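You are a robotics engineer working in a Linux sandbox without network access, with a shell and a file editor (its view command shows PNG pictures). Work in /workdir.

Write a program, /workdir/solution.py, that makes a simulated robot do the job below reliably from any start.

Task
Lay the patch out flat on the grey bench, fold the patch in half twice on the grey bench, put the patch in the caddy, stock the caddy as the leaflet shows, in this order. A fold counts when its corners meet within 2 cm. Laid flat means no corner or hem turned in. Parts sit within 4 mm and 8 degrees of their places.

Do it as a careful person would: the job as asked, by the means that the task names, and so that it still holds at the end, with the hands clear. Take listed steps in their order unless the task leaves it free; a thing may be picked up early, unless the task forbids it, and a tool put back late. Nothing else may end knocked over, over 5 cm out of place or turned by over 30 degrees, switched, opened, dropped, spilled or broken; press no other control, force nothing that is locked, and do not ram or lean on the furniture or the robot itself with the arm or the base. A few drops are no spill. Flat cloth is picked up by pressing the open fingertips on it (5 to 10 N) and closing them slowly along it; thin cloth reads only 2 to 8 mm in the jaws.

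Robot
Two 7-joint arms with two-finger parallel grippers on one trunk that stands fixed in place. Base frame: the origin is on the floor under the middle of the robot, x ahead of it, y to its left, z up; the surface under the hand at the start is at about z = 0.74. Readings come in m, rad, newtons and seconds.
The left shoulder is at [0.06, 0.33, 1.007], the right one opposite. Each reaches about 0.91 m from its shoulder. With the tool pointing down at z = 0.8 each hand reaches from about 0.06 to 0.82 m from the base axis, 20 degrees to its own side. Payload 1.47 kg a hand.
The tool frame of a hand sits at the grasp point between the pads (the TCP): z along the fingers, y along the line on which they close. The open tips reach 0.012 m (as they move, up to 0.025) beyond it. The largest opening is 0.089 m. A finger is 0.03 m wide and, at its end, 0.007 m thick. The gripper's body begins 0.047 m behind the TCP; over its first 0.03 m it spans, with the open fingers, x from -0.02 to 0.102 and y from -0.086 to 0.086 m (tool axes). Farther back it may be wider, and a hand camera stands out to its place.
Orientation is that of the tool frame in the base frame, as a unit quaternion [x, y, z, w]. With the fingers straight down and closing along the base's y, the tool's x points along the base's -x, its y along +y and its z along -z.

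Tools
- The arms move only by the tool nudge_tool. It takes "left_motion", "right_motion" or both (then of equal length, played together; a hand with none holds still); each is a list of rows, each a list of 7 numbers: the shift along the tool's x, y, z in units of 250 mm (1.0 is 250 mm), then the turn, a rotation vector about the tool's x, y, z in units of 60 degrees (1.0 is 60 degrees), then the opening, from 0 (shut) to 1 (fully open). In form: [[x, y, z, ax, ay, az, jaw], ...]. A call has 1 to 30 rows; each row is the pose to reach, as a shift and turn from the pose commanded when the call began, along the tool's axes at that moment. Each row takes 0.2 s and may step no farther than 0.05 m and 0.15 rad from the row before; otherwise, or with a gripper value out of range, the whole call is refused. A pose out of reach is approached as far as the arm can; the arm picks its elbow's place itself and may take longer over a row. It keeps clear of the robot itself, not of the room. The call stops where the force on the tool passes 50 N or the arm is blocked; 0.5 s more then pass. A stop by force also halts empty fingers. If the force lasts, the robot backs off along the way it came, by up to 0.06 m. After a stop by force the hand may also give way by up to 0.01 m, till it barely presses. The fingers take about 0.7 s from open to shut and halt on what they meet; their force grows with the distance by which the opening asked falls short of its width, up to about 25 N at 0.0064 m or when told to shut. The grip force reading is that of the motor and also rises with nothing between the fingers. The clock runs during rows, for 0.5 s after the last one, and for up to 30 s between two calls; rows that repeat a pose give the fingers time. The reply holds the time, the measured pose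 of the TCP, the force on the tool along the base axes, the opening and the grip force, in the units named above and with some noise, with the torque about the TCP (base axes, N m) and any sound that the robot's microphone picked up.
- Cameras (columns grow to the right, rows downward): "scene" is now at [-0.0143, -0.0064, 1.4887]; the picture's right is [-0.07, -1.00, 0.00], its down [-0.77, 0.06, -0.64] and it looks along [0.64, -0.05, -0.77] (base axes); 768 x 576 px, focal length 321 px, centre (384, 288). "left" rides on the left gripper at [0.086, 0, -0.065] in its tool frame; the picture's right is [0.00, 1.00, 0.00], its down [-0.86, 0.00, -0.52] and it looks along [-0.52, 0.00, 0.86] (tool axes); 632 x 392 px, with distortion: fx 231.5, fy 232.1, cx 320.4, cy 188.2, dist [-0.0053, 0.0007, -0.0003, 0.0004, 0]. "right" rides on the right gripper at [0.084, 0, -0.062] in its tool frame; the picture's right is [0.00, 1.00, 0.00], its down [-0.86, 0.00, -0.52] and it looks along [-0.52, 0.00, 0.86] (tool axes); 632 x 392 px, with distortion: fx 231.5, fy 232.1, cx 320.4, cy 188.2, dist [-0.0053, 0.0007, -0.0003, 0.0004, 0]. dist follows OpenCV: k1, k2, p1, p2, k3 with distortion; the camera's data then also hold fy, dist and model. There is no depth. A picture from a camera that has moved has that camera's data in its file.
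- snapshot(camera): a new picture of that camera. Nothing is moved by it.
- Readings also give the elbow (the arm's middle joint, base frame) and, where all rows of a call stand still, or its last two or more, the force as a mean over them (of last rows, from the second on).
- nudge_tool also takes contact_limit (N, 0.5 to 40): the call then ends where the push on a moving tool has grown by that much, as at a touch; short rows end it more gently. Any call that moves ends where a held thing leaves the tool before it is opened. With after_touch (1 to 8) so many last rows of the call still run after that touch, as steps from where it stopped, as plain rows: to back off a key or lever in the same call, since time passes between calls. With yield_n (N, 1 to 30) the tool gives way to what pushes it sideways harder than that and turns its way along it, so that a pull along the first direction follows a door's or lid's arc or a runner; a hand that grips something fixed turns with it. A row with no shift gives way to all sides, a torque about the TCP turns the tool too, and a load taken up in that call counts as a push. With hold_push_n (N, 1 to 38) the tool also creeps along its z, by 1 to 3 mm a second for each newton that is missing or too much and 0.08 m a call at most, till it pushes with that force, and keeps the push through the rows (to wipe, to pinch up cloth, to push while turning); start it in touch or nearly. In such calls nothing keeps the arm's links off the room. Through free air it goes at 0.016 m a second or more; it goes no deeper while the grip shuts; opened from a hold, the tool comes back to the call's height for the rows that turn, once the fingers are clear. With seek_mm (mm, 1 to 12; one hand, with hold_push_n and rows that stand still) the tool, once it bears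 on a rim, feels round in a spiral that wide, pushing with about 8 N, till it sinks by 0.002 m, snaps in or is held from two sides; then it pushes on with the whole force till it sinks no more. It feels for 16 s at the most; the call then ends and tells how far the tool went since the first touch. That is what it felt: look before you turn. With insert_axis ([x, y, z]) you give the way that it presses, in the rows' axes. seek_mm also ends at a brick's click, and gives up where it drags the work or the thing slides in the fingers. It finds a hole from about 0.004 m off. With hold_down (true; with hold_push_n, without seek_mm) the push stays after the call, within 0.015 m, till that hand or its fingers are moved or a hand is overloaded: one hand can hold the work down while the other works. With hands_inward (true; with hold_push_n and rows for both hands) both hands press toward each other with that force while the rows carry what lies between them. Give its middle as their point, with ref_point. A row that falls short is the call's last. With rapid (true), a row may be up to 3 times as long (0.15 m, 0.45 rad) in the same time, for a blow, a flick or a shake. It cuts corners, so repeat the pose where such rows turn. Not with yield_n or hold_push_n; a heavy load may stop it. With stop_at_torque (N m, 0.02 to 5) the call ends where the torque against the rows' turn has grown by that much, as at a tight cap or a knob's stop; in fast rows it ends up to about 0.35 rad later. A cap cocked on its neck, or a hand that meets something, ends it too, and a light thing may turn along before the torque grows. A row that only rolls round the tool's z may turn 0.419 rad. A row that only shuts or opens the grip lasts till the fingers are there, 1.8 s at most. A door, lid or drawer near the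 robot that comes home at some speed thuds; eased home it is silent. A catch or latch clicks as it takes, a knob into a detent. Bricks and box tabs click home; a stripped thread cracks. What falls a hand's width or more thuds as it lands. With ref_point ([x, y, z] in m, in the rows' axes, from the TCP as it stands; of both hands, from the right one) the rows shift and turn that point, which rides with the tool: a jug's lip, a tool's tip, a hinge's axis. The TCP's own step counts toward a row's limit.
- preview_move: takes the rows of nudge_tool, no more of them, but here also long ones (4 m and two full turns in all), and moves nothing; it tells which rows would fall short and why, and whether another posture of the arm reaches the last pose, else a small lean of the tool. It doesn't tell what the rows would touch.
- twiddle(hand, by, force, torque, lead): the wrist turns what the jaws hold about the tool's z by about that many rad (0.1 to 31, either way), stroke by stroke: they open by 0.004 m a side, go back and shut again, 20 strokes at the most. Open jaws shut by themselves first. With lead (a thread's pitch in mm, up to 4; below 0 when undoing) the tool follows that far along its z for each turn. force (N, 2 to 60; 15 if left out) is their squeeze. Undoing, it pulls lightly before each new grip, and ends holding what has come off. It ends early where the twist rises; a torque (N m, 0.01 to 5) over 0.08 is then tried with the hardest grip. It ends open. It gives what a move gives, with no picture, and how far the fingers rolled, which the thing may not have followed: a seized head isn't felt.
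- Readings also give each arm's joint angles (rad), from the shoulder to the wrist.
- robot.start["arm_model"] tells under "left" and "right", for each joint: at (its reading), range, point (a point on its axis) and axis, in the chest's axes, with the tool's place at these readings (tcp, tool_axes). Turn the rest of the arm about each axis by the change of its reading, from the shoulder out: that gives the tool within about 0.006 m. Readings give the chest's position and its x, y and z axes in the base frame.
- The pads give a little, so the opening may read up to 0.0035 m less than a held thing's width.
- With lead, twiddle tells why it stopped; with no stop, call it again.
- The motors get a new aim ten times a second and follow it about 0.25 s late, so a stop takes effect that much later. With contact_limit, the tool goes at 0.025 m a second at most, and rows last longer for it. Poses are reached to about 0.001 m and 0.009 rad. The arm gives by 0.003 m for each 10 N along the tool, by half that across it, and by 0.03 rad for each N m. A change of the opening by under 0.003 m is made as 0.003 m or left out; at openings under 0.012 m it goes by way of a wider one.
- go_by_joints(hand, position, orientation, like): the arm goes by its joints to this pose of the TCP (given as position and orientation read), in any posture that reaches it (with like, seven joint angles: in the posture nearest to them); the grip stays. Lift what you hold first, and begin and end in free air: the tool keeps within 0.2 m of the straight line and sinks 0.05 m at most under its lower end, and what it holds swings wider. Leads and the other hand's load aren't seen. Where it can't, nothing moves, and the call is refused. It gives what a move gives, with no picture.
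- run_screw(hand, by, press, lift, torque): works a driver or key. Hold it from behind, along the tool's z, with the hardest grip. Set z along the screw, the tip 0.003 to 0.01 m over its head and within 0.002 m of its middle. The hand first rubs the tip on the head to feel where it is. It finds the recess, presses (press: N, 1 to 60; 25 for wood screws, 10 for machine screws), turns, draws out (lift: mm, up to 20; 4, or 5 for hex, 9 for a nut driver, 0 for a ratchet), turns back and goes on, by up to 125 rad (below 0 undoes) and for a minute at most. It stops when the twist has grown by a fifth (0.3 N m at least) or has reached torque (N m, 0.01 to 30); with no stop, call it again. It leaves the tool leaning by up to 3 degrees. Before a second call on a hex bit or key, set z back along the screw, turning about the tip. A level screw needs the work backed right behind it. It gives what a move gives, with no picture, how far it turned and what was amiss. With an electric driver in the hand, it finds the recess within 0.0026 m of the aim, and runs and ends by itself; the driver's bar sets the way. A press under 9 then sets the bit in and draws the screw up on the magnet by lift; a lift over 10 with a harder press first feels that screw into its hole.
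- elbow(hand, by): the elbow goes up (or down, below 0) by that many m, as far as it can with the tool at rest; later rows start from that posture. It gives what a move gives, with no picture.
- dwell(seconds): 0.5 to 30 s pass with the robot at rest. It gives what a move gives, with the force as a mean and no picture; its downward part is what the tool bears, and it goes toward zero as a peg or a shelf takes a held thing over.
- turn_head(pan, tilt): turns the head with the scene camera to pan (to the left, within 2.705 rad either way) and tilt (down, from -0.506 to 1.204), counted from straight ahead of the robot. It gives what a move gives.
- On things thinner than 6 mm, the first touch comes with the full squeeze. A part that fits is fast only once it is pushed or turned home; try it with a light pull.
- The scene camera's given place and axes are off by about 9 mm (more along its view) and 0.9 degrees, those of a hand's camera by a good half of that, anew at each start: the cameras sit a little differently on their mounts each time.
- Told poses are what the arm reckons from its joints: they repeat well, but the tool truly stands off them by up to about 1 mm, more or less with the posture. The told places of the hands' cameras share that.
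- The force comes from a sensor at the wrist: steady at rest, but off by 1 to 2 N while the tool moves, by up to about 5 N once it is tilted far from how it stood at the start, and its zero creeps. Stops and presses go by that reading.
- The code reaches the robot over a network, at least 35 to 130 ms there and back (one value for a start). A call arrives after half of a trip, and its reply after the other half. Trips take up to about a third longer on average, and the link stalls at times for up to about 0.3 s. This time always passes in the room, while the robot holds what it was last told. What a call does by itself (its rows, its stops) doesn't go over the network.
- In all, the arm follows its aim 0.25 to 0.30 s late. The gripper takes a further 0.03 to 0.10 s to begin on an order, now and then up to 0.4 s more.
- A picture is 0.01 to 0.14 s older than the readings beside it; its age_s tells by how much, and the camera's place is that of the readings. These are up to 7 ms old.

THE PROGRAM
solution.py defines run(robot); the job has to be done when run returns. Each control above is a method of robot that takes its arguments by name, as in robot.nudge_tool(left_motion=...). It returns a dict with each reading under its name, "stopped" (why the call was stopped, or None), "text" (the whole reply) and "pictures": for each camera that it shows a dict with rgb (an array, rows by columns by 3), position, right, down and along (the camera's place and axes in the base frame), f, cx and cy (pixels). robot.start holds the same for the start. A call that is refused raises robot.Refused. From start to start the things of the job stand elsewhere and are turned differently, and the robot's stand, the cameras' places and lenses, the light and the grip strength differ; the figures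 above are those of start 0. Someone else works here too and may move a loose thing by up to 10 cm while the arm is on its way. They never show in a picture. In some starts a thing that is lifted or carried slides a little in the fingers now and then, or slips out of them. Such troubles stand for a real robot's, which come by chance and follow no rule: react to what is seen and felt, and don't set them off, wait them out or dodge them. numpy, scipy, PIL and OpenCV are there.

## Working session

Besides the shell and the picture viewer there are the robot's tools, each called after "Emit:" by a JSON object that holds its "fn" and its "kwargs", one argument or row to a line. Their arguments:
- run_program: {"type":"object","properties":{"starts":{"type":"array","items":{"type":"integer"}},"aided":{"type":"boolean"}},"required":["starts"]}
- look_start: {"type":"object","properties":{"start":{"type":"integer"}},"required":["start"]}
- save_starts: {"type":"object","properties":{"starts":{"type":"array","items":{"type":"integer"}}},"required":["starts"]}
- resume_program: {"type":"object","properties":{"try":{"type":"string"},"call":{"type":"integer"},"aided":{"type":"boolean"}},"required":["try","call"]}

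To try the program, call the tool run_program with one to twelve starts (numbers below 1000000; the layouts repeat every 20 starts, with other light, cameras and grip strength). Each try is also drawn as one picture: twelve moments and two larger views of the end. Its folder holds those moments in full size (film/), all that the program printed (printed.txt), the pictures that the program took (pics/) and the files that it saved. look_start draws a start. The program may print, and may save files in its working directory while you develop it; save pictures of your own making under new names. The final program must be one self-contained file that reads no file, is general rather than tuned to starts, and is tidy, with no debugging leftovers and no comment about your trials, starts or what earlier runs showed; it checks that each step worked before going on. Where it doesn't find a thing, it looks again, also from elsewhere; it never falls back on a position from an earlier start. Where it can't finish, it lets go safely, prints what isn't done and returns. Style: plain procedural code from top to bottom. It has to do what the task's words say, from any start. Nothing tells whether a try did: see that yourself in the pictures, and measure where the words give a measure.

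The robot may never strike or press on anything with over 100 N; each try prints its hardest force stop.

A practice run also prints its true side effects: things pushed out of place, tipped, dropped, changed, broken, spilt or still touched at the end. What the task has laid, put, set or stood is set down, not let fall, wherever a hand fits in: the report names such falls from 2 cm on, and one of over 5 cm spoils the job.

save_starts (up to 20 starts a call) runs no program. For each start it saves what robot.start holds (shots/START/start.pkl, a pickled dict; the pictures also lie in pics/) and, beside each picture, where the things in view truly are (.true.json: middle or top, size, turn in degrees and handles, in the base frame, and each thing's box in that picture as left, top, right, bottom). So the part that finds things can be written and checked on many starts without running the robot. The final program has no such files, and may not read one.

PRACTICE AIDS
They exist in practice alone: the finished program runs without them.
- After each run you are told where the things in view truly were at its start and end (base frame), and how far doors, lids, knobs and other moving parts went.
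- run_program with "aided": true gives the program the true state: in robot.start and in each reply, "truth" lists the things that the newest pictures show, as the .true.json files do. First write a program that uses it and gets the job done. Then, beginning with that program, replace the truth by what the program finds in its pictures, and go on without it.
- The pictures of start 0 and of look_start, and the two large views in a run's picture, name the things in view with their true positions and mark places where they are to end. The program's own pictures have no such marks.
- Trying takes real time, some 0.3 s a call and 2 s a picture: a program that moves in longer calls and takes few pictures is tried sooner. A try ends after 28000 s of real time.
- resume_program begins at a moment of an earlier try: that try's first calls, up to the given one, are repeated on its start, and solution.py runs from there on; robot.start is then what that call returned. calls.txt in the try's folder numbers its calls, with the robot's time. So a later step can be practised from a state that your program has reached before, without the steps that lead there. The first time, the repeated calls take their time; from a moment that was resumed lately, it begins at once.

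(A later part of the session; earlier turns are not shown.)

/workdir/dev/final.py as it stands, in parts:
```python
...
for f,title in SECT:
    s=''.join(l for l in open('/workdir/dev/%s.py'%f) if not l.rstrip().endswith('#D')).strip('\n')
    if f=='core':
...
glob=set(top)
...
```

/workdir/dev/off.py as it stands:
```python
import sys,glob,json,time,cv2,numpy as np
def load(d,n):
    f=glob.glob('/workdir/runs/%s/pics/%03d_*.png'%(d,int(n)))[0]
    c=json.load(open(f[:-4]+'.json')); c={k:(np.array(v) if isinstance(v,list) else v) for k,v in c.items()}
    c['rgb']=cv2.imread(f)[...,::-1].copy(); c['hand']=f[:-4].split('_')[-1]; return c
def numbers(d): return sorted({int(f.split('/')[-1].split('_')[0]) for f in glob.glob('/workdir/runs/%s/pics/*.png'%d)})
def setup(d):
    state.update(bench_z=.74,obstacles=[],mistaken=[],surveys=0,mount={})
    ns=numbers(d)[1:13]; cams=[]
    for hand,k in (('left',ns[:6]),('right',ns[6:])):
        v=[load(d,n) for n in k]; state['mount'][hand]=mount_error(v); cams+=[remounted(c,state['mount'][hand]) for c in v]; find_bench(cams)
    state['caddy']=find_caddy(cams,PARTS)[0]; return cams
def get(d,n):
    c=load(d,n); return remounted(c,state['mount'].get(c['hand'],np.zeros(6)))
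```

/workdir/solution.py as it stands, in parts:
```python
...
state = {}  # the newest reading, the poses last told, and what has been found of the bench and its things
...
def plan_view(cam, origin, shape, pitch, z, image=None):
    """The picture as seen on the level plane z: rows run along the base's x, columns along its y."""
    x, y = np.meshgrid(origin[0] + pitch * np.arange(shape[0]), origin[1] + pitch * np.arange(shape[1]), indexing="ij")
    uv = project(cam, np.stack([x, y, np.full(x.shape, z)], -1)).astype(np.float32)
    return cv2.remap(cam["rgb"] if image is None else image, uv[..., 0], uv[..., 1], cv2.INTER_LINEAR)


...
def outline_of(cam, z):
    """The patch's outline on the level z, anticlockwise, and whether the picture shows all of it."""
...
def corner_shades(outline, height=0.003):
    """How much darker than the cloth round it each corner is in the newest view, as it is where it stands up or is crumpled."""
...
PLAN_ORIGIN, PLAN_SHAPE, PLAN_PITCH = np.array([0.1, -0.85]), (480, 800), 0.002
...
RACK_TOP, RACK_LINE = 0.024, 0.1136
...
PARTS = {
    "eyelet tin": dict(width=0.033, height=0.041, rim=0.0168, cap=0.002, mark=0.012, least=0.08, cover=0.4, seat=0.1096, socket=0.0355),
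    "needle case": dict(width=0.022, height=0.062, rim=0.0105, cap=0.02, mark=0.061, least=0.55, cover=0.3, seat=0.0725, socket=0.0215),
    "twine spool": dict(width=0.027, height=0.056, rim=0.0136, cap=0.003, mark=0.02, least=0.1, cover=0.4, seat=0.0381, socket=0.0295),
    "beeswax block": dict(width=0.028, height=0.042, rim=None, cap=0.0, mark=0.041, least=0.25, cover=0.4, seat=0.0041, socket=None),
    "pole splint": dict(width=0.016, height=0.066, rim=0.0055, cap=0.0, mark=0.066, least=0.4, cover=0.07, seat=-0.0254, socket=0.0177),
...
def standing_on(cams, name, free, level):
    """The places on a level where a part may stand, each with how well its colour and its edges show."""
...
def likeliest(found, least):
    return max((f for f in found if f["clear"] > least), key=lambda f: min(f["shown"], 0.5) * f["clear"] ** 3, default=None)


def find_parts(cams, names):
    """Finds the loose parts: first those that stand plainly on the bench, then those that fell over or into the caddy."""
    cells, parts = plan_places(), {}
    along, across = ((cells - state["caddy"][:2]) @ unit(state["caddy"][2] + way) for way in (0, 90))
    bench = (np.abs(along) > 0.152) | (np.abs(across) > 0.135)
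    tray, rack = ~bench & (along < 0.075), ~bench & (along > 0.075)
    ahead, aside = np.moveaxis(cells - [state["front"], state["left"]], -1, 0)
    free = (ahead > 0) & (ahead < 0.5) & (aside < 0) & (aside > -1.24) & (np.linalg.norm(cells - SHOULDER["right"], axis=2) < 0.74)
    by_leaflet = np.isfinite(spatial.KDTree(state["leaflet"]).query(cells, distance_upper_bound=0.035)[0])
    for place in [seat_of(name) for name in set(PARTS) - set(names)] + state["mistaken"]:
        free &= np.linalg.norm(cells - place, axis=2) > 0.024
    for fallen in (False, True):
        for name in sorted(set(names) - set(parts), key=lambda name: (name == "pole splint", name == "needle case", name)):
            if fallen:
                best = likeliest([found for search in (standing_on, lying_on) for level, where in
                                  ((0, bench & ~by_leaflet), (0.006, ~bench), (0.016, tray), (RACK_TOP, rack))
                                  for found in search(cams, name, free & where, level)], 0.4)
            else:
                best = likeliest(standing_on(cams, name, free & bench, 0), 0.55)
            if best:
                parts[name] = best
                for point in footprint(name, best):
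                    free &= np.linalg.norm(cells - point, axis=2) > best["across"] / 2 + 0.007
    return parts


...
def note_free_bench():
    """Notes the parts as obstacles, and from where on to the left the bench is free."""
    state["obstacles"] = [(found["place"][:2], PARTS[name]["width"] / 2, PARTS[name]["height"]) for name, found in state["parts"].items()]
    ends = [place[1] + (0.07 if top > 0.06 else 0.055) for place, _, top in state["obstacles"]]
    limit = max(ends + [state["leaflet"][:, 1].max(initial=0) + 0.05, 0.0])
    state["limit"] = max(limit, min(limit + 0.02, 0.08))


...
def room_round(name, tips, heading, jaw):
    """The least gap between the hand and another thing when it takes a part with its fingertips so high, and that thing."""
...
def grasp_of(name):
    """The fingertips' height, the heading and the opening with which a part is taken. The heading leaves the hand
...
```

Emit:
{"fn": "run_program", "kwargs": {
  "starts": [261,262,263,264,265,266,267,268,270,273,277,279]
}}

```text
start 261: the program ran to its end; ended at 690 s after 356 calls; force stops 0; side effects: none; picture: runs/057_start261/film.png
truly, at the start (base frame, m): patch middle [0.472, 0.204, 0.758], its own corners [[0.459, 0.22, 0.741], [0.395, 0.153, 0.761], [0.431, 0.244, 0.76], [0.558, 0.289, 0.741]], 24% lying open; grey bench top [0.625, -0.1, 0.74], turned -90.0 degrees; caddy top [0.443, -0.43, 0.746], turned -90.0 degrees; eyelet tin middle [0.288, -0.298, 0.76], turned -111.0 degrees; needle case middle [0.478, -0.045, 0.771], turned 81.0 degrees; twine spool middle [0.316, -0.188, 0.768], turned 140.0 degrees; beeswax block middle [0.519, -0.195, 0.761], turned -178.0 degrees; pole splint middle [0.464, -0.13, 0.773], turned -53.0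 degrees; seam sealer bottle middle [0.651, -0.198, 0.775], turned -32.0 degrees; patch tape roll middle [0.427, -0.19, 0.755], turned -143.0 degrees; caddy middle [0.475, -0.43, 0.762], turned -90.0 degrees
truly, at the end (base frame, m): patch middle [0.446, -0.441, 0.751], its own corners [[0.374, -0.524, 0.747], [0.369, -0.519, 0.75], [0.375, -0.523, 0.752], [0.377, -0.523, 0.753]], 26% lying open; grey bench top [0.625, -0.1, 0.74], turned -90.0 degrees; caddy top [0.443, -0.43, 0.746], turned -90.0 degrees; eyelet tin middle [0.59, -0.321, 0.766], turned -149.0 degrees; needle case middle [0.59, -0.357, 0.777], turned 77.0 degrees; twine spool middle [0.59, -0.392, 0.774], turned 81.0 degrees; beeswax block middle [0.589, -0.425, 0.767], turned 90.0 degrees; pole splint middle [0.589, -0.454, 0.779], turned -50.0 degrees; seam sealer bottle middle [0.589, -0.486, 0.781], turned -34.0 degrees; patch tape roll middle [0.589, -0.531, 0.779], turned -144.0 degrees; caddy middle [0.475, -0.43, 0.762], turned -90.0 degrees

start 262: the program ran to its end; ended at 619 s after 334 calls; force stops 0; side effects: none; picture: runs/057_start262/film.png
truly, at the start (base frame, m): patch middle [0.409, 0.189, 0.759], its own corners [[0.412, 0.188, 0.741], [0.367, 0.093, 0.781], [0.359, 0.221, 0.793], [0.435, 0.341, 0.741]], 24% lying open; grey bench top [0.625, -0.15, 0.74], turned -90.0 degrees; caddy top [0.443, -0.48, 0.746], turned -90.0 degrees; eyelet tin middle [0.328, -0.207, 0.76], turned -159.0 degrees; needle case middle [0.495, -0.084, 0.771], turned -53.0 degrees; twine spool middle [0.558, -0.225, 0.768], turned -32.0 degrees; beeswax block middle [0.48, -0.22, 0.761], turned 9.0 degrees; pole splint middle [0.462, -0.304, 0.773], turned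 -68.0 degrees; seam sealer bottle middle [0.567, -0.276, 0.775], turned -97.0 degrees; patch tape roll middle [0.65, -0.251, 0.755], turned -7.0 degrees; caddy middle [0.475, -0.48, 0.762], turned -90.0 degrees; leaflet middle [0.807, -0.241, 0.873], turned -85.0 degrees
truly, at the end (base frame, m): patch middle [0.443, -0.486, 0.75], its own corners [[0.368, -0.566, 0.748], [0.369, -0.566, 0.747], [0.369, -0.566, 0.753], [0.368, -0.565, 0.75]], 26% lying open; grey bench top [0.625, -0.15, 0.74], turned -90.0 degrees; caddy top [0.443, -0.479, 0.746], turned -90.0 degrees; eyelet tin middle [0.589, -0.37, 0.766], turned 147.0 degrees; needle case middle [0.589, -0.408, 0.777], turned -52.0 degrees; twine spool middle [0.589, -0.44, 0.774], turned -34.0 degrees; beeswax block middle [0.589, -0.474, 0.767], turned -90.0 degrees; pole splint middle [0.589, -0.503, 0.779], turned -72.0 degrees; seam sealer bottle middle [0.59, -0.535, 0.781], turned -93.0 degrees; patch tape roll middle [0.589, -0.581, 0.779], turned -5.0 degrees; caddy middle [0.475, -0.479, 0.762], turned -90.0 degrees

start 263: the program ran to its end; ended at 937 s after 461 calls; force stops 0; side effects: none; picture: runs/057_start263/film.png
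truly, at the start (base frame, m): patch middle [0.492, 0.155, 0.759], its own corners [[0.479, 0.151, 0.741], [0.395, 0.117, 0.764], [0.461, 0.209, 0.764], [0.607, 0.175, 0.751]], 24% lying open; grey bench top [0.675, -0.15, 0.74], turned -90.0 degrees; caddy top [0.493, -0.48, 0.746], turned -90.0 degrees; eyelet tin middle [0.601, -0.311, 0.76], turned 18.0 degrees; needle case middle [0.576, -0.252, 0.771], turned -139.0 degrees; twine spool middle [0.338, -0.366, 0.768], turned -49.0 degrees; beeswax block middle [0.352, -0.268, 0.761], turned 2.0 degrees; pole splint middle [0.417, -0.242, 0.773], turned -124.0 degrees; seam sealer bottle middle [0.605, -0.166, 0.775], turned -92.0 degrees; patch tape roll middle [0.506, -0.232, 0.755], turned -34.0 degrees; caddy middle [0.525, -0.48, 0.762], turned -90.0 degrees
truly, at the end (base frame, m): patch middle [0.489, -0.483, 0.751], its own corners [[0.417, -0.563, 0.765], [0.419, -0.564, 0.755], [0.412, -0.562, 0.75], [0.416, -0.562, 0.749]], 26% lying open; grey bench top [0.675, -0.15, 0.74], turned -90.0 degrees; caddy top [0.496, -0.473, 0.746], turned -91.0 degrees; eyelet tin middle [0.645, -0.367, 0.766], turned 15.0 degrees; needle case middle [0.644, -0.404, 0.777], turned -139.0 degrees; patch tape roll middle [0.64, -0.578, 0.779], turned -35.0 degrees; caddy middle [0.528, -0.474, 0.762], turned -91.0 degrees

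start 264: the program ran to its end; ended at 1118 s after 522 calls; force stops 0; side effects: none; picture: runs/057_start264/film.png
truly, at the start (base frame, m): patch middle [0.528, 0.185, 0.758], its own corners [[0.528, 0.189, 0.741], [0.459, 0.133, 0.754], [0.498, 0.233, 0.784], [0.603, 0.302, 0.741]], 23% lying open; grey bench top [0.625, -0.05, 0.74], turned -90.0 degrees; caddy top [0.443, -0.38, 0.746], turned -90.0 degrees; eyelet tin middle [0.691, -0.098, 0.76], turned 45.0 degrees; needle case middle [0.619, -0.052, 0.771], turned -26.0 degrees; twine spool middle [0.584, 0.004, 0.768], turned -85.0 degrees; beeswax block middle [0.433, -0.172, 0.761], turned 9.0 degrees; pole splint middle [0.511, -0.221, 0.773], turned -88.0 degrees; seam sealer bottle middle [0.305, -0.095, 0.775], turned -106.0 degrees; patch tape roll middle [0.631, -0.184, 0.755], turned 83.0 degrees; caddy middle [0.475, -0.38, 0.762], turned -90.0 degrees
truly, at the end (base frame, m): patch middle [0.439, -0.392, 0.751], its own corners [[0.372, -0.478, 0.747], [0.366, -0.473, 0.747], [0.367, -0.474, 0.749], [0.37, -0.474, 0.754]], 26% lying open; grey bench top [0.625, -0.05, 0.74], turned -90.0 degrees; caddy top [0.443, -0.38, 0.746], turned -90.0 degrees; eyelet tin middle [0.691, -0.098, 0.76], turned 45.0 degrees; needle case middle [0.619, -0.052, 0.771], turned -26.0 degrees; twine spool middle [0.584, 0.004, 0.768], turned -85.0 degrees; beeswax block middle [0.433, -0.172, 0.761], turned 9.0 degrees; pole splint middle [0.511, -0.221, 0.773], turned -88.0 degrees; seam sealer bottle middle [0.305, -0.095, 0.775], turned -106.0 degrees; patch tape roll middle [0.631, -0.184, 0.755], turned 83.0 degrees; caddy middle [0.475, -0.38, 0.762], turned -90.0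 degrees
Not done: these parts are not in their seats: eyelet tin, needle case, twine spool, beeswax block, pole splint, seam sealer bottle, patch tape roll

start 265: the program ran to its end; ended at 2297 s after 1123 calls; force stops 0; side effects: none; picture: runs/057_start265/film.png
truly, at the start (base frame, m): patch middle [0.474, 0.249, 0.758], its own corners [[0.485, 0.244, 0.741], [0.433, 0.161, 0.766], [0.427, 0.28, 0.783], [0.509, 0.396, 0.741]], 24% lying open; grey bench top [0.575, -0.05, 0.74], turned -90.0 degrees; caddy top [0.393, -0.38, 0.746], turned -90.0 degrees; eyelet tin middle [0.485, -0.13, 0.76], turned -136.0 degrees; needle case middle [0.415, -0.004, 0.771], turned -67.0 degrees; twine spool middle [0.328, -0.158, 0.768], turned -150.0 degrees; beeswax block middle [0.412, -0.133, 0.761], turned 103.0 degrees; pole splint middle [0.433, -0.189, 0.773], turned -63.0 degrees; seam sealer bottle middle [0.323, -0.024, 0.775], turned 53.0 degrees; patch tape roll middle [0.485, -0.016, 0.755], turned 147.0 degrees; caddy middle [0.425, -0.38, 0.762], turned -90.0 degrees; leaflet middle [0.747, -0.183, 0.873], turned -95.0 degrees
truly, at the end (base frame, m): patch middle [0.401, -0.388, 0.75], its own corners [[0.326, -0.467, 0.752], [0.343, -0.455, 0.752], [0.331, -0.466, 0.763], [0.327, -0.469, 0.747]], 26% lying open; grey bench top [0.575, -0.05, 0.74], turned -90.0 degrees; caddy top [0.394, -0.378, 0.746], turned -90.0 degrees; eyelet tin middle [0.541, -0.27, 0.766], turned -132.0 degrees; needle case middle [0.541, -0.306, 0.777], turned -69.0 degrees; twine spool middle [0.541, -0.34, 0.774], turned 148.0 degrees; beeswax block middle [0.541, -0.375, 0.767], turned 90.0 degrees; pole splint middle [0.54, -0.404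, 0.779], turned -63.0 degrees; seam sealer bottle middle [0.54, -0.435, 0.781], turned 54.0 degrees; patch tape roll middle [0.54, -0.481, 0.779], turned 151.0 degrees; caddy middle [0.426, -0.378, 0.762], turned -90.0 degrees

start 266: the program ran to its end; ended at 646 s after 335 calls; force stops 0; side effects: none; picture: runs/057_start266/film.png
truly, at the start (base frame, m): patch middle [0.402, 0.377, 0.758], its own corners [[0.411, 0.371, 0.741], [0.358, 0.282, 0.761], [0.35, 0.399, 0.791], [0.475, 0.485, 0.741]], 24% lying open; grey bench top [0.575, 0.05, 0.74], turned -90.0 degrees; caddy top [0.393, -0.28, 0.746], turned -90.0 degrees; eyelet tin middle [0.24, -0.136, 0.76], turned 0.0 degrees; needle case middle [0.37, -0.034, 0.771], turned 168.0 degrees; twine spool middle [0.42, -0.054, 0.768], turned -62.0 degrees; beeswax block middle [0.535, -0.014, 0.761], turned -37.0 degrees; pole splint middle [0.313, -0.109, 0.773], turned -93.0 degrees; seam sealer bottle middle [0.26, -0.08, 0.775], turned 42.0 degrees; patch tape roll middle [0.352, 0.079, 0.755], turned 28.0 degrees; caddy middle [0.425, -0.28, 0.762], turned -90.0 degrees; leaflet middle [0.796, -0.137, 0.873], turned -84.0 degrees
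truly, at the end (base frame, m): patch middle [0.389, -0.285, 0.75], its own corners [[0.32, -0.367, 0.749], [0.319, -0.37, 0.747], [0.32, -0.372, 0.751], [0.316, -0.369, 0.751]], 26% lying open; grey bench top [0.575, 0.05, 0.74], turned -90.0 degrees; caddy top [0.391, -0.281, 0.746], turned -90.0 degrees; eyelet tin middle [0.537, -0.174, 0.766], turned -117.0 degrees; needle case middle [0.537, -0.21, 0.777], turned 125.0 degrees; twine spool middle [0.536, -0.244, 0.774], turned -60.0 degrees; beeswax block middle [0.537, -0.279, 0.767], turned -91.0 degrees; pole splint middle [0.536, -0.307, 0.779], turned -165.0 degrees; seam sealer bottle middle [0.536, -0.338, 0.781], turned -41.0 degrees; patch tape roll middle [0.535, -0.384, 0.779], turned 23.0 degrees; caddy middle [0.423, -0.281, 0.762], turned -90.0 degrees

start 267: the program ran to its end; ended at 1881 s after 942 calls; force stops 0; side effects: none; picture: runs/057_start267/film.png
truly, at the start (base frame, m): patch middle [0.401, 0.213, 0.762], its own corners [[0.393, 0.223, 0.741], [0.321, 0.15, 0.772], [0.363, 0.206, 0.804], [0.527, 0.302, 0.742]], 23% lying open; grey bench top [0.575, -0.05, 0.74], turned -90.0 degrees; caddy top [0.393, -0.38, 0.746], turned -90.0 degrees; eyelet tin middle [0.521, -0.182, 0.76], turned 57.0 degrees; needle case middle [0.413, -0.069, 0.771], turned -149.0 degrees; twine spool middle [0.338, -0.131, 0.768], turned 158.0 degrees; beeswax block middle [0.289, 0.02, 0.761], turned 22.0 degrees; pole splint middle [0.343, -0.209, 0.773], turned -75.0 degrees; seam sealer bottle middle [0.46, -0.141, 0.775], turned 117.0 degrees; patch tape roll middle [0.49, -0.049, 0.755], turned -45.0 degrees; caddy middle [0.425, -0.38, 0.762], turned -90.0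 degrees; leaflet middle [0.778, -0.34, 0.873], turned -86.0 degrees
truly, at the end (base frame, m): patch middle [0.4, -0.394, 0.751], its own corners [[0.342, -0.476, 0.764], [0.315, -0.468, 0.751], [0.322, -0.48, 0.752], [0.331, -0.474, 0.758]], 27% lying open; grey bench top [0.575, -0.05, 0.74], turned -90.0 degrees; caddy top [0.394, -0.38, 0.746], turned -90.0 degrees; eyelet tin middle [0.54, -0.272, 0.766], turned 59.0 degrees; needle case middle [0.54, -0.308, 0.777], turned -144.0 degrees; twine spool middle [0.54, -0.342, 0.774], turned 93.0 degrees; beeswax block middle [0.539, -0.375, 0.767], turned -90.0 degrees; pole splint middle [0.54, -0.405, 0.779], turned -128.0 degrees; seam sealer bottle middle [0.54, -0.435, 0.781], turned 122.0 degrees; patch tape roll middle [0.54, -0.482, 0.779], turned -42.0 degrees; caddy middle [0.426, -0.38, 0.762], turned -90.0 degrees

start 268: the program ran to its end; ended at 702 s after 368 calls; force stops 0; side effects: none; picture: runs/057_start268/film.png
truly, at the start (base frame, m): patch middle [0.41, 0.213, 0.758], its own corners [[0.388, 0.216, 0.741], [0.347, 0.084, 0.741], [0.38, 0.277, 0.783], [0.48, 0.344, 0.741]], 30% lying open; grey bench top [0.575, -0.05, 0.74], turned -90.0 degrees; caddy top [0.393, -0.38, 0.746], turned -90.0 degrees; eyelet tin middle [0.56, -0.081, 0.76], turned -17.0 degrees; needle case middle [0.266, -0.204, 0.771], turned 158.0 degrees; twine spool middle [0.422, -0.143, 0.768], turned -52.0 degrees; beeswax block middle [0.478, -0.006, 0.761], turned -132.0 degrees; pole splint middle [0.337, -0.2, 0.773], turned -57.0 degrees; seam sealer bottle middle [0.378, -0.069, 0.775], turned -5.0 degrees; patch tape roll middle [0.552, -0.162, 0.755], turned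 150.0 degrees; caddy middle [0.425, -0.38, 0.762], turned -90.0 degrees; leaflet middle [0.738, -0.305, 0.873], turned -85.0 degrees
truly, at the end (base frame, m): patch middle [0.395, -0.386, 0.75], its own corners [[0.325, -0.472, 0.747], [0.323, -0.468, 0.749], [0.323, -0.468, 0.751], [0.33, -0.469, 0.757]], 26% lying open; grey bench top [0.575, -0.05, 0.74], turned -90.0 degrees; caddy top [0.393, -0.38, 0.746], turned -90.0 degrees; eyelet tin middle [0.539, -0.271, 0.766], turned -13.0 degrees; needle case middle [0.539, -0.308, 0.777], turned 96.0 degrees; twine spool middle [0.54, -0.342, 0.774], turned -49.0 degrees; beeswax block middle [0.539, -0.375, 0.767], turned 90.0 degrees; pole splint middle [0.539, -0.405, 0.779], turned -97.0 degrees; seam sealer bottle middle [0.539, -0.435, 0.781], turned -2.0 degrees; patch tape roll middle [0.539, -0.483, 0.779], turned 152.0 degrees; caddy middle [0.425, -0.38, 0.762], turned -90.0 degrees

start 270: the program ran to its end; ended at 631 s after 338 calls; force stops 0; side effects: none; picture: runs/057_start270/film.png
truly, at the start (base frame, m): patch middle [0.415, 0.323, 0.758], its own corners [[0.404, 0.336, 0.741], [0.317, 0.285, 0.766], [0.402, 0.394, 0.76], [0.538, 0.355, 0.741]], 23% lying open; grey bench top [0.575, 0.0, 0.74], turned -90.0 degrees; caddy top [0.393, -0.33, 0.746], turned -90.0 degrees; eyelet tin middle [0.541, -0.13, 0.76], turned -81.0 degrees; needle case middle [0.345, -0.145, 0.771], turned 88.0 degrees; twine spool middle [0.302, -0.061, 0.768], turned -129.0 degrees; beeswax block middle [0.446, -0.097, 0.761], turned -58.0 degrees; pole splint middle [0.414, -0.142, 0.773], turned -107.0 degrees; seam sealer bottle middle [0.248, -0.213, 0.775], turned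 86.0 degrees; patch tape roll middle [0.442, 0.073, 0.755], turned -167.0 degrees; caddy middle [0.425, -0.33, 0.762], turned -90.0 degrees; leaflet middle [0.797, -0.225, 0.873], turned -85.0 degrees
truly, at the end (base frame, m): patch middle [0.389, -0.341, 0.75], its own corners [[0.316, -0.421, 0.748], [0.316, -0.421, 0.747], [0.318, -0.423, 0.754], [0.317, -0.423, 0.753]], 26% lying open; grey bench top [0.575, 0.0, 0.74], turned -90.0 degrees; caddy top [0.391, -0.33, 0.746], turned -90.0 degrees; eyelet tin middle [0.538, -0.221, 0.766], turned -84.0 degrees; needle case middle [0.537, -0.257, 0.777], turned 25.0 degrees; twine spool middle [0.536, -0.291, 0.774], turned -126.0 degrees; beeswax block middle [0.536, -0.325, 0.767], turned -90.0 degrees; pole splint middle [0.536, -0.355, 0.779], turned -104.0 degrees; seam sealer bottle middle [0.536, -0.385, 0.781], turned 24.0 degrees; patch tape roll middle [0.536, -0.432, 0.779], turned -164.0 degrees; caddy middle [0.423, -0.33, 0.762], turned -90.0 degrees

start 273: the program ran to its end; ended at 764 s after 381 calls; force stops 0; side effects: none; picture: runs/057_start273/film.png
truly, at the start (base frame, m): patch middle [0.399, 0.217, 0.761], its own corners [[0.392, 0.224, 0.741], [0.305, 0.184, 0.765], [0.371, 0.26, 0.779], [0.515, 0.257, 0.741]], 24% lying open; grey bench top [0.575, 0.0, 0.74], turned -90.0 degrees; caddy top [0.393, -0.33, 0.746], turned -90.0 degrees; eyelet tin middle [0.494, -0.089, 0.76], turned -5.0 degrees; needle case middle [0.244, -0.222, 0.771], turned -126.0 degrees; twine spool middle [0.429, -0.045, 0.768], turned 169.0 degrees; beeswax block middle [0.52, 0.0, 0.761], turned -120.0 degrees; pole splint middle [0.409, -0.095, 0.773], turned -65.0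 degrees; seam sealer bottle middle [0.473, 0.089, 0.775], turned 14.0 degrees; patch tape roll middle [0.271, -0.009, 0.755], turned 24.0 degrees; leaflet middle [0.754, -0.185, 0.873], turned -96.0 degrees; caddy middle [0.425, -0.33, 0.762], turned -90.0 degrees
truly, at the end (base frame, m): patch middle [0.395, -0.335, 0.752], its own corners [[0.326, -0.422, 0.75], [0.329, -0.42, 0.757], [0.328, -0.42, 0.753], [0.328, -0.418, 0.751]], 25% lying open; grey bench top [0.575, 0.0, 0.74], turned -90.0 degrees; caddy top [0.392, -0.328, 0.746], turned -91.0 degrees; eyelet tin middle [0.54, -0.222, 0.766], turned -4.0 degrees; needle case middle [0.539, -0.258, 0.777], turned 172.0 degrees; twine spool middle [0.539, -0.291, 0.774], turned 172.0 degrees; beeswax block middle [0.538, -0.325, 0.767], turned -91.0 degrees; pole splint middle [0.537, -0.355, 0.779], turned -69.0 degrees; seam sealer bottle middle [0.538, -0.385, 0.781], turned 17.0 degrees; patch tape roll middle [0.536, -0.432, 0.779], turned 27.0 degrees; caddy middle [0.424, -0.328, 0.762], turned -91.0 degrees

start 277: the program ran to its end; ended at 795 s after 407 calls; force stops 0; side effects: none; picture: runs/057_start277/film.png
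truly, at the start (base frame, m): patch middle [0.392, 0.157, 0.759], its own corners [[0.391, 0.142, 0.741], [0.352, 0.071, 0.767], [0.338, 0.173, 0.792], [0.431, 0.306, 0.741]], 24% lying open; grey bench top [0.575, -0.15, 0.74], turned -90.0 degrees; caddy top [0.393, -0.48, 0.746], turned -90.0 degrees; eyelet tin middle [0.405, -0.257, 0.76], turned -13.0 degrees; needle case middle [0.47, -0.227, 0.771], turned 173.0 degrees; twine spool middle [0.283, -0.176, 0.768], turned 17.0 degrees; beeswax block middle [0.371, -0.127, 0.761], turned 126.0 degrees; pole splint middle [0.346, -0.301, 0.773], turned -128.0 degrees; seam sealer bottle middle [0.514, -0.17, 0.775], turned 88.0 degrees; patch tape roll middle [0.323, -0.24, 0.755], turned -37.0 degrees; caddy middle [0.425, -0.48, 0.762], turned -90.0 degrees
truly, at the end (base frame, m): patch middle [0.393, -0.487, 0.75], its own corners [[0.321, -0.569, 0.747], [0.321, -0.569, 0.748], [0.323, -0.57, 0.75], [0.326, -0.569, 0.753]], 26% lying open; grey bench top [0.575, -0.15, 0.74], turned -90.0 degrees; caddy top [0.393, -0.48, 0.746], turned -90.0 degrees; eyelet tin middle [0.538, -0.371, 0.766], turned -50.0 degrees; needle case middle [0.539, -0.407, 0.777], turned 169.0 degrees; twine spool middle [0.538, -0.442, 0.774], turned -45.0 degrees; beeswax block middle [0.538, -0.475, 0.767], turned 90.0 degrees; pole splint middle [0.539, -0.504, 0.779], turned -164.0 degrees; seam sealer bottle middle [0.538, -0.535, 0.781], turned 89.0 degrees; patch tape roll middle [0.538, -0.582, 0.779], turned -85.0 degrees; caddy middle [0.425, -0.48, 0.762], turned -90.0 degrees

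start 279: the program ran to its end; ended at 760 s after 387 calls; force stops 0; side effects: none; picture: runs/057_start279/film.png
truly, at the start (base frame, m): patch middle [0.55, 0.169, 0.756], its own corners [[0.544, 0.165, 0.741], [0.519, 0.061, 0.75], [0.537, 0.226, 0.778], [0.67, 0.255, 0.741]], 27% lying open; grey bench top [0.675, -0.1, 0.74], turned -90.0 degrees; caddy top [0.493, -0.43, 0.746], turned -90.0 degrees; eyelet tin middle [0.633, -0.022, 0.76], turned -160.0 degrees; needle case middle [0.573, -0.191, 0.771], turned 123.0 degrees; twine spool middle [0.662, -0.234, 0.768], turned -35.0 degrees; beeswax block middle [0.56, -0.124, 0.761], turned 160.0 degrees; pole splint middle [0.454, -0.17, 0.773], turned -127.0 degrees; seam sealer bottle middle [0.391, -0.164, 0.775], turned -56.0 degrees; patch tape roll middle [0.706, -0.121, 0.755], turned -110.0 degrees; caddy middle [0.525, -0.43, 0.762], turned -90.0 degrees
truly, at the end (base frame, m): patch middle [0.493, -0.44, 0.751], its own corners [[0.417, -0.515, 0.75], [0.42, -0.518, 0.757], [0.414, -0.516, 0.747], [0.413, -0.513, 0.748]], 26% lying open; grey bench top [0.675, -0.1, 0.74], turned -90.0 degrees; caddy top [0.493, -0.43, 0.746], turned -90.0 degrees; eyelet tin middle [0.639, -0.322, 0.766], turned -159.0 degrees; needle case middle [0.639, -0.358, 0.777], turned 129.0 degrees; twine spool middle [0.638, -0.392, 0.774], turned -34.0 degrees; beeswax block middle [0.638, -0.427, 0.767], turned 90.0 degrees; pole splint middle [0.638, -0.456, 0.779], turned -129.0 degrees; seam sealer bottle middle [0.638, -0.486, 0.781], turned -52.0 degrees; caddy middle [0.525, -0.43, 0.762], turned -90.0 degrees
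```

```bash
cd /workdir; cat > /tmp/t8.py <<'E'
exec(open('/workdir/solution.py').read()); exec(open('/workdir/dev/off.py').read())
d='057_start264'
cams=setup(d); state['parts']=find_parts(cams,PARTS); note_free_bench()
print(state['front'],state['left'],state['caddy'],state['leaflet'].min(0),state['leaflet'].max(0))
for n,f in state['parts'].items(): print('  ',n,f['place'].round(3),f['lying'],round(f['clear'],2),round(f['shown'],2),room_round(n,*grasp_of(n)),grasp_of(n))
print([(round(f['clear'],2),round(f['shown'],2),f['place'].round(3)) for f in standing_on(cams,'eyelet tin',np.ones(PLAN_SHAPE,bool),0)])
print(numbers(d))
E
timeout 100 python3 /tmp/t8.py; sed -n '195,260p' runs/057_start264/calls.txt | cut -c1-170
```

```text
0.2714312 0.574 [ 0.47491144 -0.3792184   0.08887077] [ 0.68 -0.46] [ 0.86 -0.02]
   beeswax block [  0.433  -0.172 -81.26 ] False 0.61 0.63 (0.012, 'nothing') (0.025, np.float64(8.740000000000006), 0.04)
   patch tape roll [ 0.629 -0.183  0.   ] False 0.73 0.63 (0.012, 'nothing') (0.008, np.float64(-85.514479809537), 0.055999999999999994)
   seam sealer bottle [ 0.306 -0.095  0.   ] False 0.61 0.47 (0.012, 'nothing') (0.025, np.float64(-16.28775824522762), 0.036000000000000004)
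   twine spool [0.584 0.004 0.   ] False 0.74 0.73 (0.012, 'nothing') (0.025, np.float64(-87.47248003104991), 0.039)
   needle case [ 0.618 -0.052  0.   ] False 0.66 0.86 (0.012, 'nothing') (0.025, np.float64(-93.49804449886142), 0.034)
   pole splint [ 0.511 -0.22   0.   ] False 0.72 0.53 (0.012, 'nothing') (0.025, np.float64(-86.34692581559196), 0.028)
[(np.float64(0.5), np.float32(0.72), array([ 0.69 , -0.097,  0.   ]))]
[0, 5, 8, 10, 13, 15, 18, 23, 26, 28, 31, 33, 36, 44, 47, 49, 52, 54, 57, 62, 64, 67, 69, 72, 74, 81, 102, 104, 123, 146, 180, 202, 210, 213, 221, 230, 232, 237, 239, 249, 257, 274, 276, 278, 284, 286, 288, 290, 292, 294, 299, 301, 303, 305, 307, 309, 314, 316, 321, 324, 326, 328, 330, 332, 336, 338, 341, 343, 345, 347, 351, 353, 359, 361, 363, 365, 367, 369, 374, 376, 378, 380, 382, 384, 389, 391, 396, 398, 400, 402, 404, 406, 411, 413, 415, 417, 419, 421, 425, 427, 433, 435, 437, 439, 441, 443, 447, 449, 452, 454, 456, 458, 462, 464, 469, 471, 474, 476, 478, 480, 484, 486, 488, 490, 492, 494, 499, 501, 506, 508, 510, 512, 514, 516, 520, 522, 524, 527, 529, 531, 535, 537, 542, 544, 546, 548, 551, 553, 557, 559, 561, 563, 565, 567, 571, 573]
195 402.9 s nudge_tool
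196 403.0 s snapshot
197 404.9 s nudge_tool
198 407.8 s nudge_tool
199 410.5 s nudge_tool
200 412.8 s nudge_tool
201 412.9 s snapshot
202 417.7 s nudge_tool
203 417.8 s snapshot
204 422.4 s nudge_tool
205 425.0 s nudge_tool
206 426.4 s nudge_tool
207 428.7 s nudge_tool
208 430.2 s nudge_tool
209 431.0 s nudge_tool
210 432.5 s nudge_tool
211 434.7 s nudge_tool
212 434.9 s snapshot
213 437.5 s nudge_tool
214 439.0 s nudge_tool
215 441.2 s nudge_tool
216 442.3 s nudge_tool
217 443.2 s nudge_tool
218 444.6 s nudge_tool
219 446.9 s nudge_tool
220 447.0 s snapshot
221 450.1 s nudge_tool
222 453.2 s go_by_joints
223 457.0 s nudge_tool
224 461.1 s nudge_tool
225 463.1 s nudge_tool
226 465.2 s nudge_tool
227 468.6 s nudge_tool
228 471.7 s nudge_tool
229 473.9 s go_by_joints
230 478.0 s nudge_tool
231 480.8 s nudge_tool
232 482.1 s nudge_tool
233 483.1 s nudge_tool
234 486.6 s nudge_tool
235 486.7 s snapshot
236 491.1 s nudge_tool
237 491.2 s snapshot
238 495.4 s nudge_tool
239 495.4 s snapshot
240 496.9 s nudge_tool
241 500.6 s go_by_joints
242 502.7 s go_by_joints
243 505.2 s nudge_tool
244 505.3 s snapshot
245 508.7 s nudge_tool
246 508.8 s snapshot
247 512.5 s nudge_tool
248 512.6 s snapshot
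249 518.1 s nudge_tool
250 518.2 s snapshot
251 522.7 s nudge_tool
252 522.8 s snapshot
253 526.5 s nudge_tool
254 526.7 s snapshot
255 527.5 s nudge_tool
256 530.5 s go_by_joints
257 532.7 s nudge_tool
258 532.8 s snapshot
259 536.9 s nudge_tool
260 537.0 s snapshot
```

```bash
cd /workdir; cat dev/seq2.py; timeout 100 python3 dev/seq2.py 057_start265 057_start267
```

```text
exec(open('/workdir/solution.py').read()); exec(open('/workdir/dev/off.py').read())
state['bench_z']=.74
ims=[]
for d in sys.argv[1:]:
  for n in numbers(d)[13:]:
    f=glob.glob('/workdir/runs/%s/pics/%03d_*.json'%(d,n))[0]; c=json.load(open(f))
    if 'left' in f.split('/')[-1] and c['position'][2]>1.2 and c['along'][2]<-.95:
        c=load(d,n); o=outline_of(c,.743)[0]
        if o is None: continue
        k=(o.min(0)+o.max(0))/2; state['view']=c
        im=plan_view(c,k-.22,(190,190),.44/190,.743)[::-1,::-1,::-1].copy(); im=np.clip(im*1.5,0,255).astype(np.uint8)
        cv2.putText(im,'%s:%d'%(d[-3:],n),(3,14),0,.45,(0,0,255),1); cv2.putText(im,'%d x %d g%d s%.2f'%(*(1000*sides_of(box_of(o))[:2]),1000*np.linalg.norm(corner_gaps(o),axis=1).max(),corner_shades(o).max()),(3,186),0,.42,(0,0,255),1); ims.append(im)
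while len(ims)%10: ims.append(ims[0]*0)
cv2.imwrite('/tmp/b.png',np.vstack([np.hstack(ims[i:i+10]) for i in range(0,len(ims),10)]))
```

View /tmp/b.png

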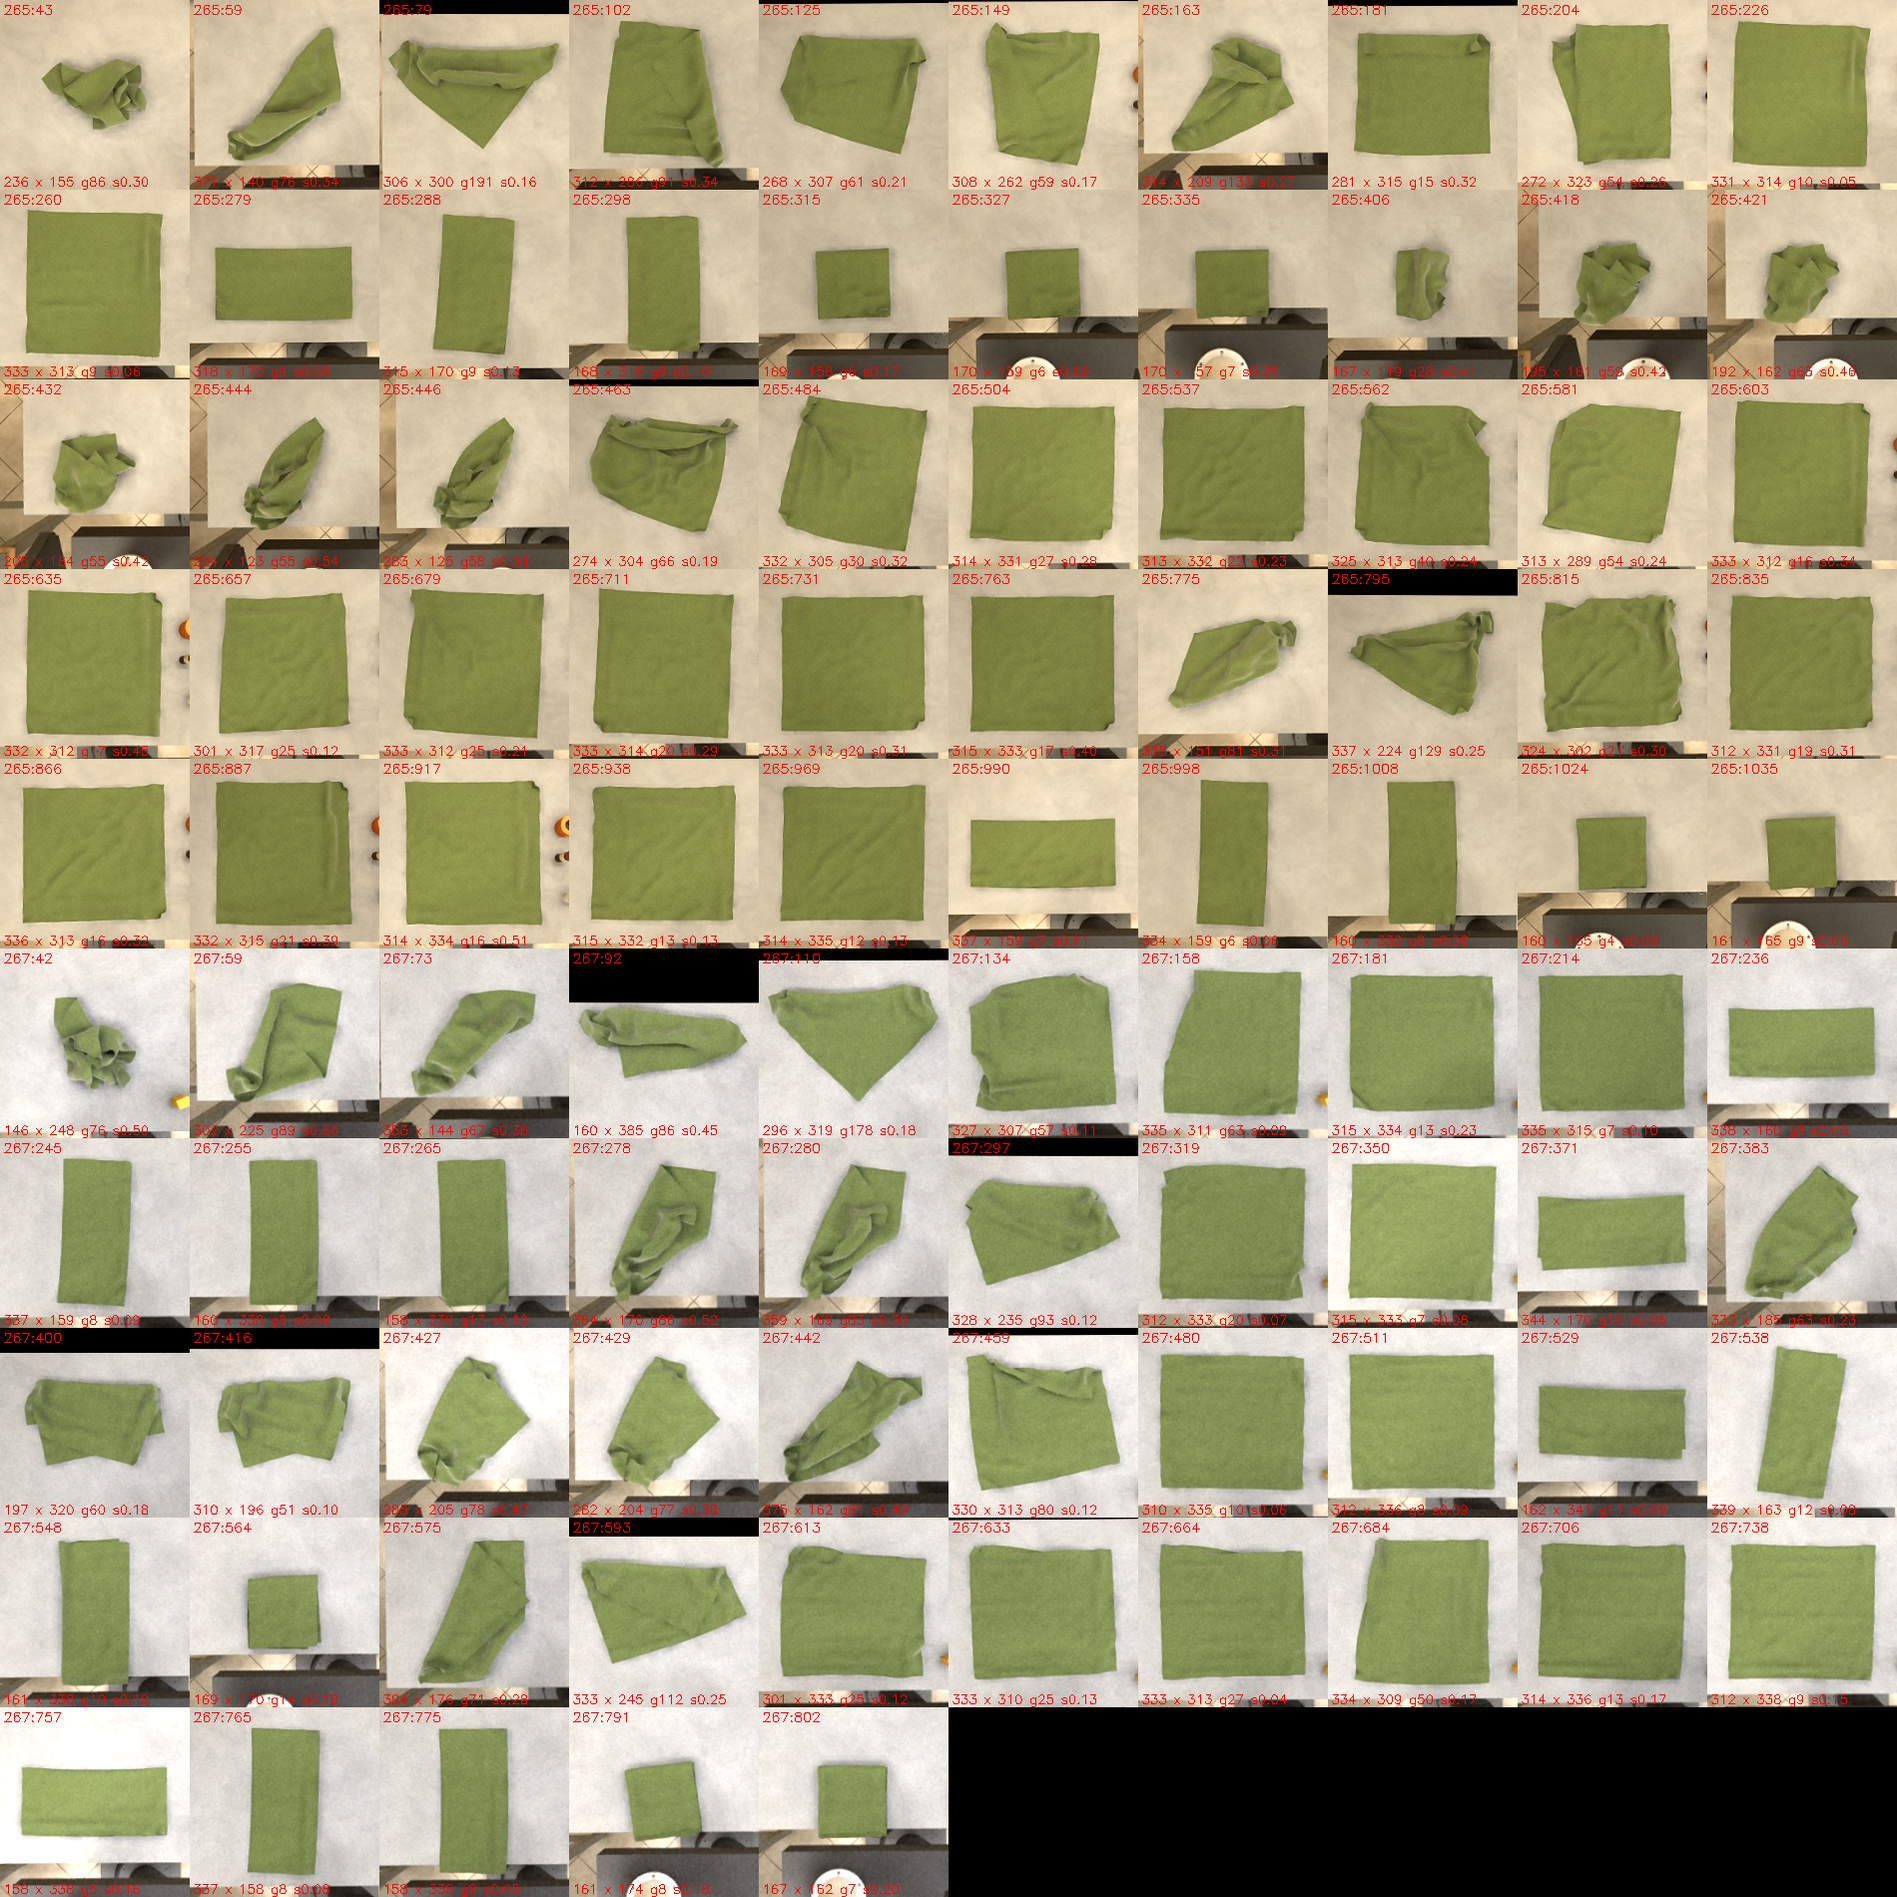

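```bash
cd /workdir; python3 - <<'E'
def sub(f,a,b):
    s=open('dev/%s.py'%f).read(); assert s.count(a)==1,(f,a,s.count(a)); open('dev/%s.py'%f,'w').write(s.replace(a,b))
sub('survey','''                best = likeliest([found for search in (standing_on, lying_on) for level, where in
                                  ((0, bench & ~by_leaflet), (0.006, ~bench), (0.016, tray), (RACK_TOP, rack))
                                  for found in search(cams, name, free & where, level)], 0.4)
''','''                searches = ((standing_on, free & ~(by_leaflet & (name == "pole splint"))), (lying_on, free & ~by_leaflet))
                best = likeliest([found for search, allowed in searches for level, where in
                                  ((0, bench), (0.006, ~bench), (0.016, tray), (RACK_TOP, rack))
                                  for found in search(cams, name, allowed & where, level)], 0.4)
''')
sub('survey','''then those that fell over or into the caddy."""''','''then those that show faintly, fell over or fell
    into the caddy. The leaflet's pale edge is not taken for a part."""''')
E
python3 dev/final.py; timeout 100 python3 /tmp/t8.py | head -9 | cut -c1-150
cat > /tmp/t9.py <<'E'
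exec(open('/workdir/solution.py').read()); exec(open('/workdir/dev/off.py').read())
state['bench_z']=.74
ims=[]
for d in sys.argv[1:]:
    for n in numbers(d)[13:]:
        f=glob.glob('/workdir/runs/%s/pics/%03d_*.json'%(d,n))[0]; c=json.load(open(f))
        if 'right' in f.split('/')[-1] and abs(c['position'][2]-1.072)<.012 and c['along'][2]<-.97 and c['position'][1]<-.22:
            c=load(d,n); o=outline_of(c,.755)[0]
            if o is None: continue
            state['view']=c; k=(o.min(0)+o.max(0))/2; r=.12
            im=plan_view(c,k-r,(260,260),2*r/260,.755)[::-1,::-1,::-1].copy(); im=np.clip(im*1.5,0,255).astype(np.uint8); cv2.putText(im,d[-3:]+':%d s%.2f'%(n,corner_shades(o,.015)[0]),(5,20),0,.6,(0,0,255),2); ims.append(im)
while len(ims)%6: ims.append(ims[0]*0)
cv2.imwrite('/tmp/c.png',np.vstack([np.hstack(ims[k:k+6]) for k in range(0,len(ims),6)]))
E
python3 /tmp/t9.py 057_start265 057_start267 057_start263
```

```text
dups set()
unused set()
unused local settle_posture {None}
1598 lines; longest 140 []
0.2714312 0.574 [ 0.47491144 -0.3792184   0.08887077] [ 0.68 -0.46] [ 0.86 -0.02]
   beeswax block [  0.433  -0.172 -81.26 ] False 0.61 0.63 (0.012, 'nothing') (0.025, np.float64(8.740000000000006), 0.04)
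   patch tape roll [ 0.629 -0.183  0.   ] False 0.73 0.63 (0.012, 'nothing') (0.008, np.float64(-85.514479809537), 0.055999999999999994)
   seam sealer bottle [ 0.306 -0.095  0.   ] False 0.61 0.47 (0.012, 'nothing') (0.025, np.float64(-16.28775824522762), 0.036000000000000004)
   twine spool [0.584 0.004 0.   ] False 0.74 0.73 (0.012, 'nothing') (0.025, np.float64(-87.47248003104991), 0.039)
   needle case [ 0.618 -0.052  0.   ] False 0.66 0.86 (0.012, 'nothing') (0.025, np.float64(-93.49804449886142), 0.034)
   pole splint [ 0.511 -0.22   0.   ] False 0.72 0.53 (0.012, 'nothing') (0.025, np.float64(-86.34692581559196), 0.028)
   eyelet tin [ 0.69  -0.097  0.   ] False 0.5 0.72 (0.012, 'nothing') (0.025, np.float64(-89.71687378610724), 0.045)
[(np.float64(0.5), np.float32(0.72), array([ 0.69 , -0.097,  0.   ]))]
```

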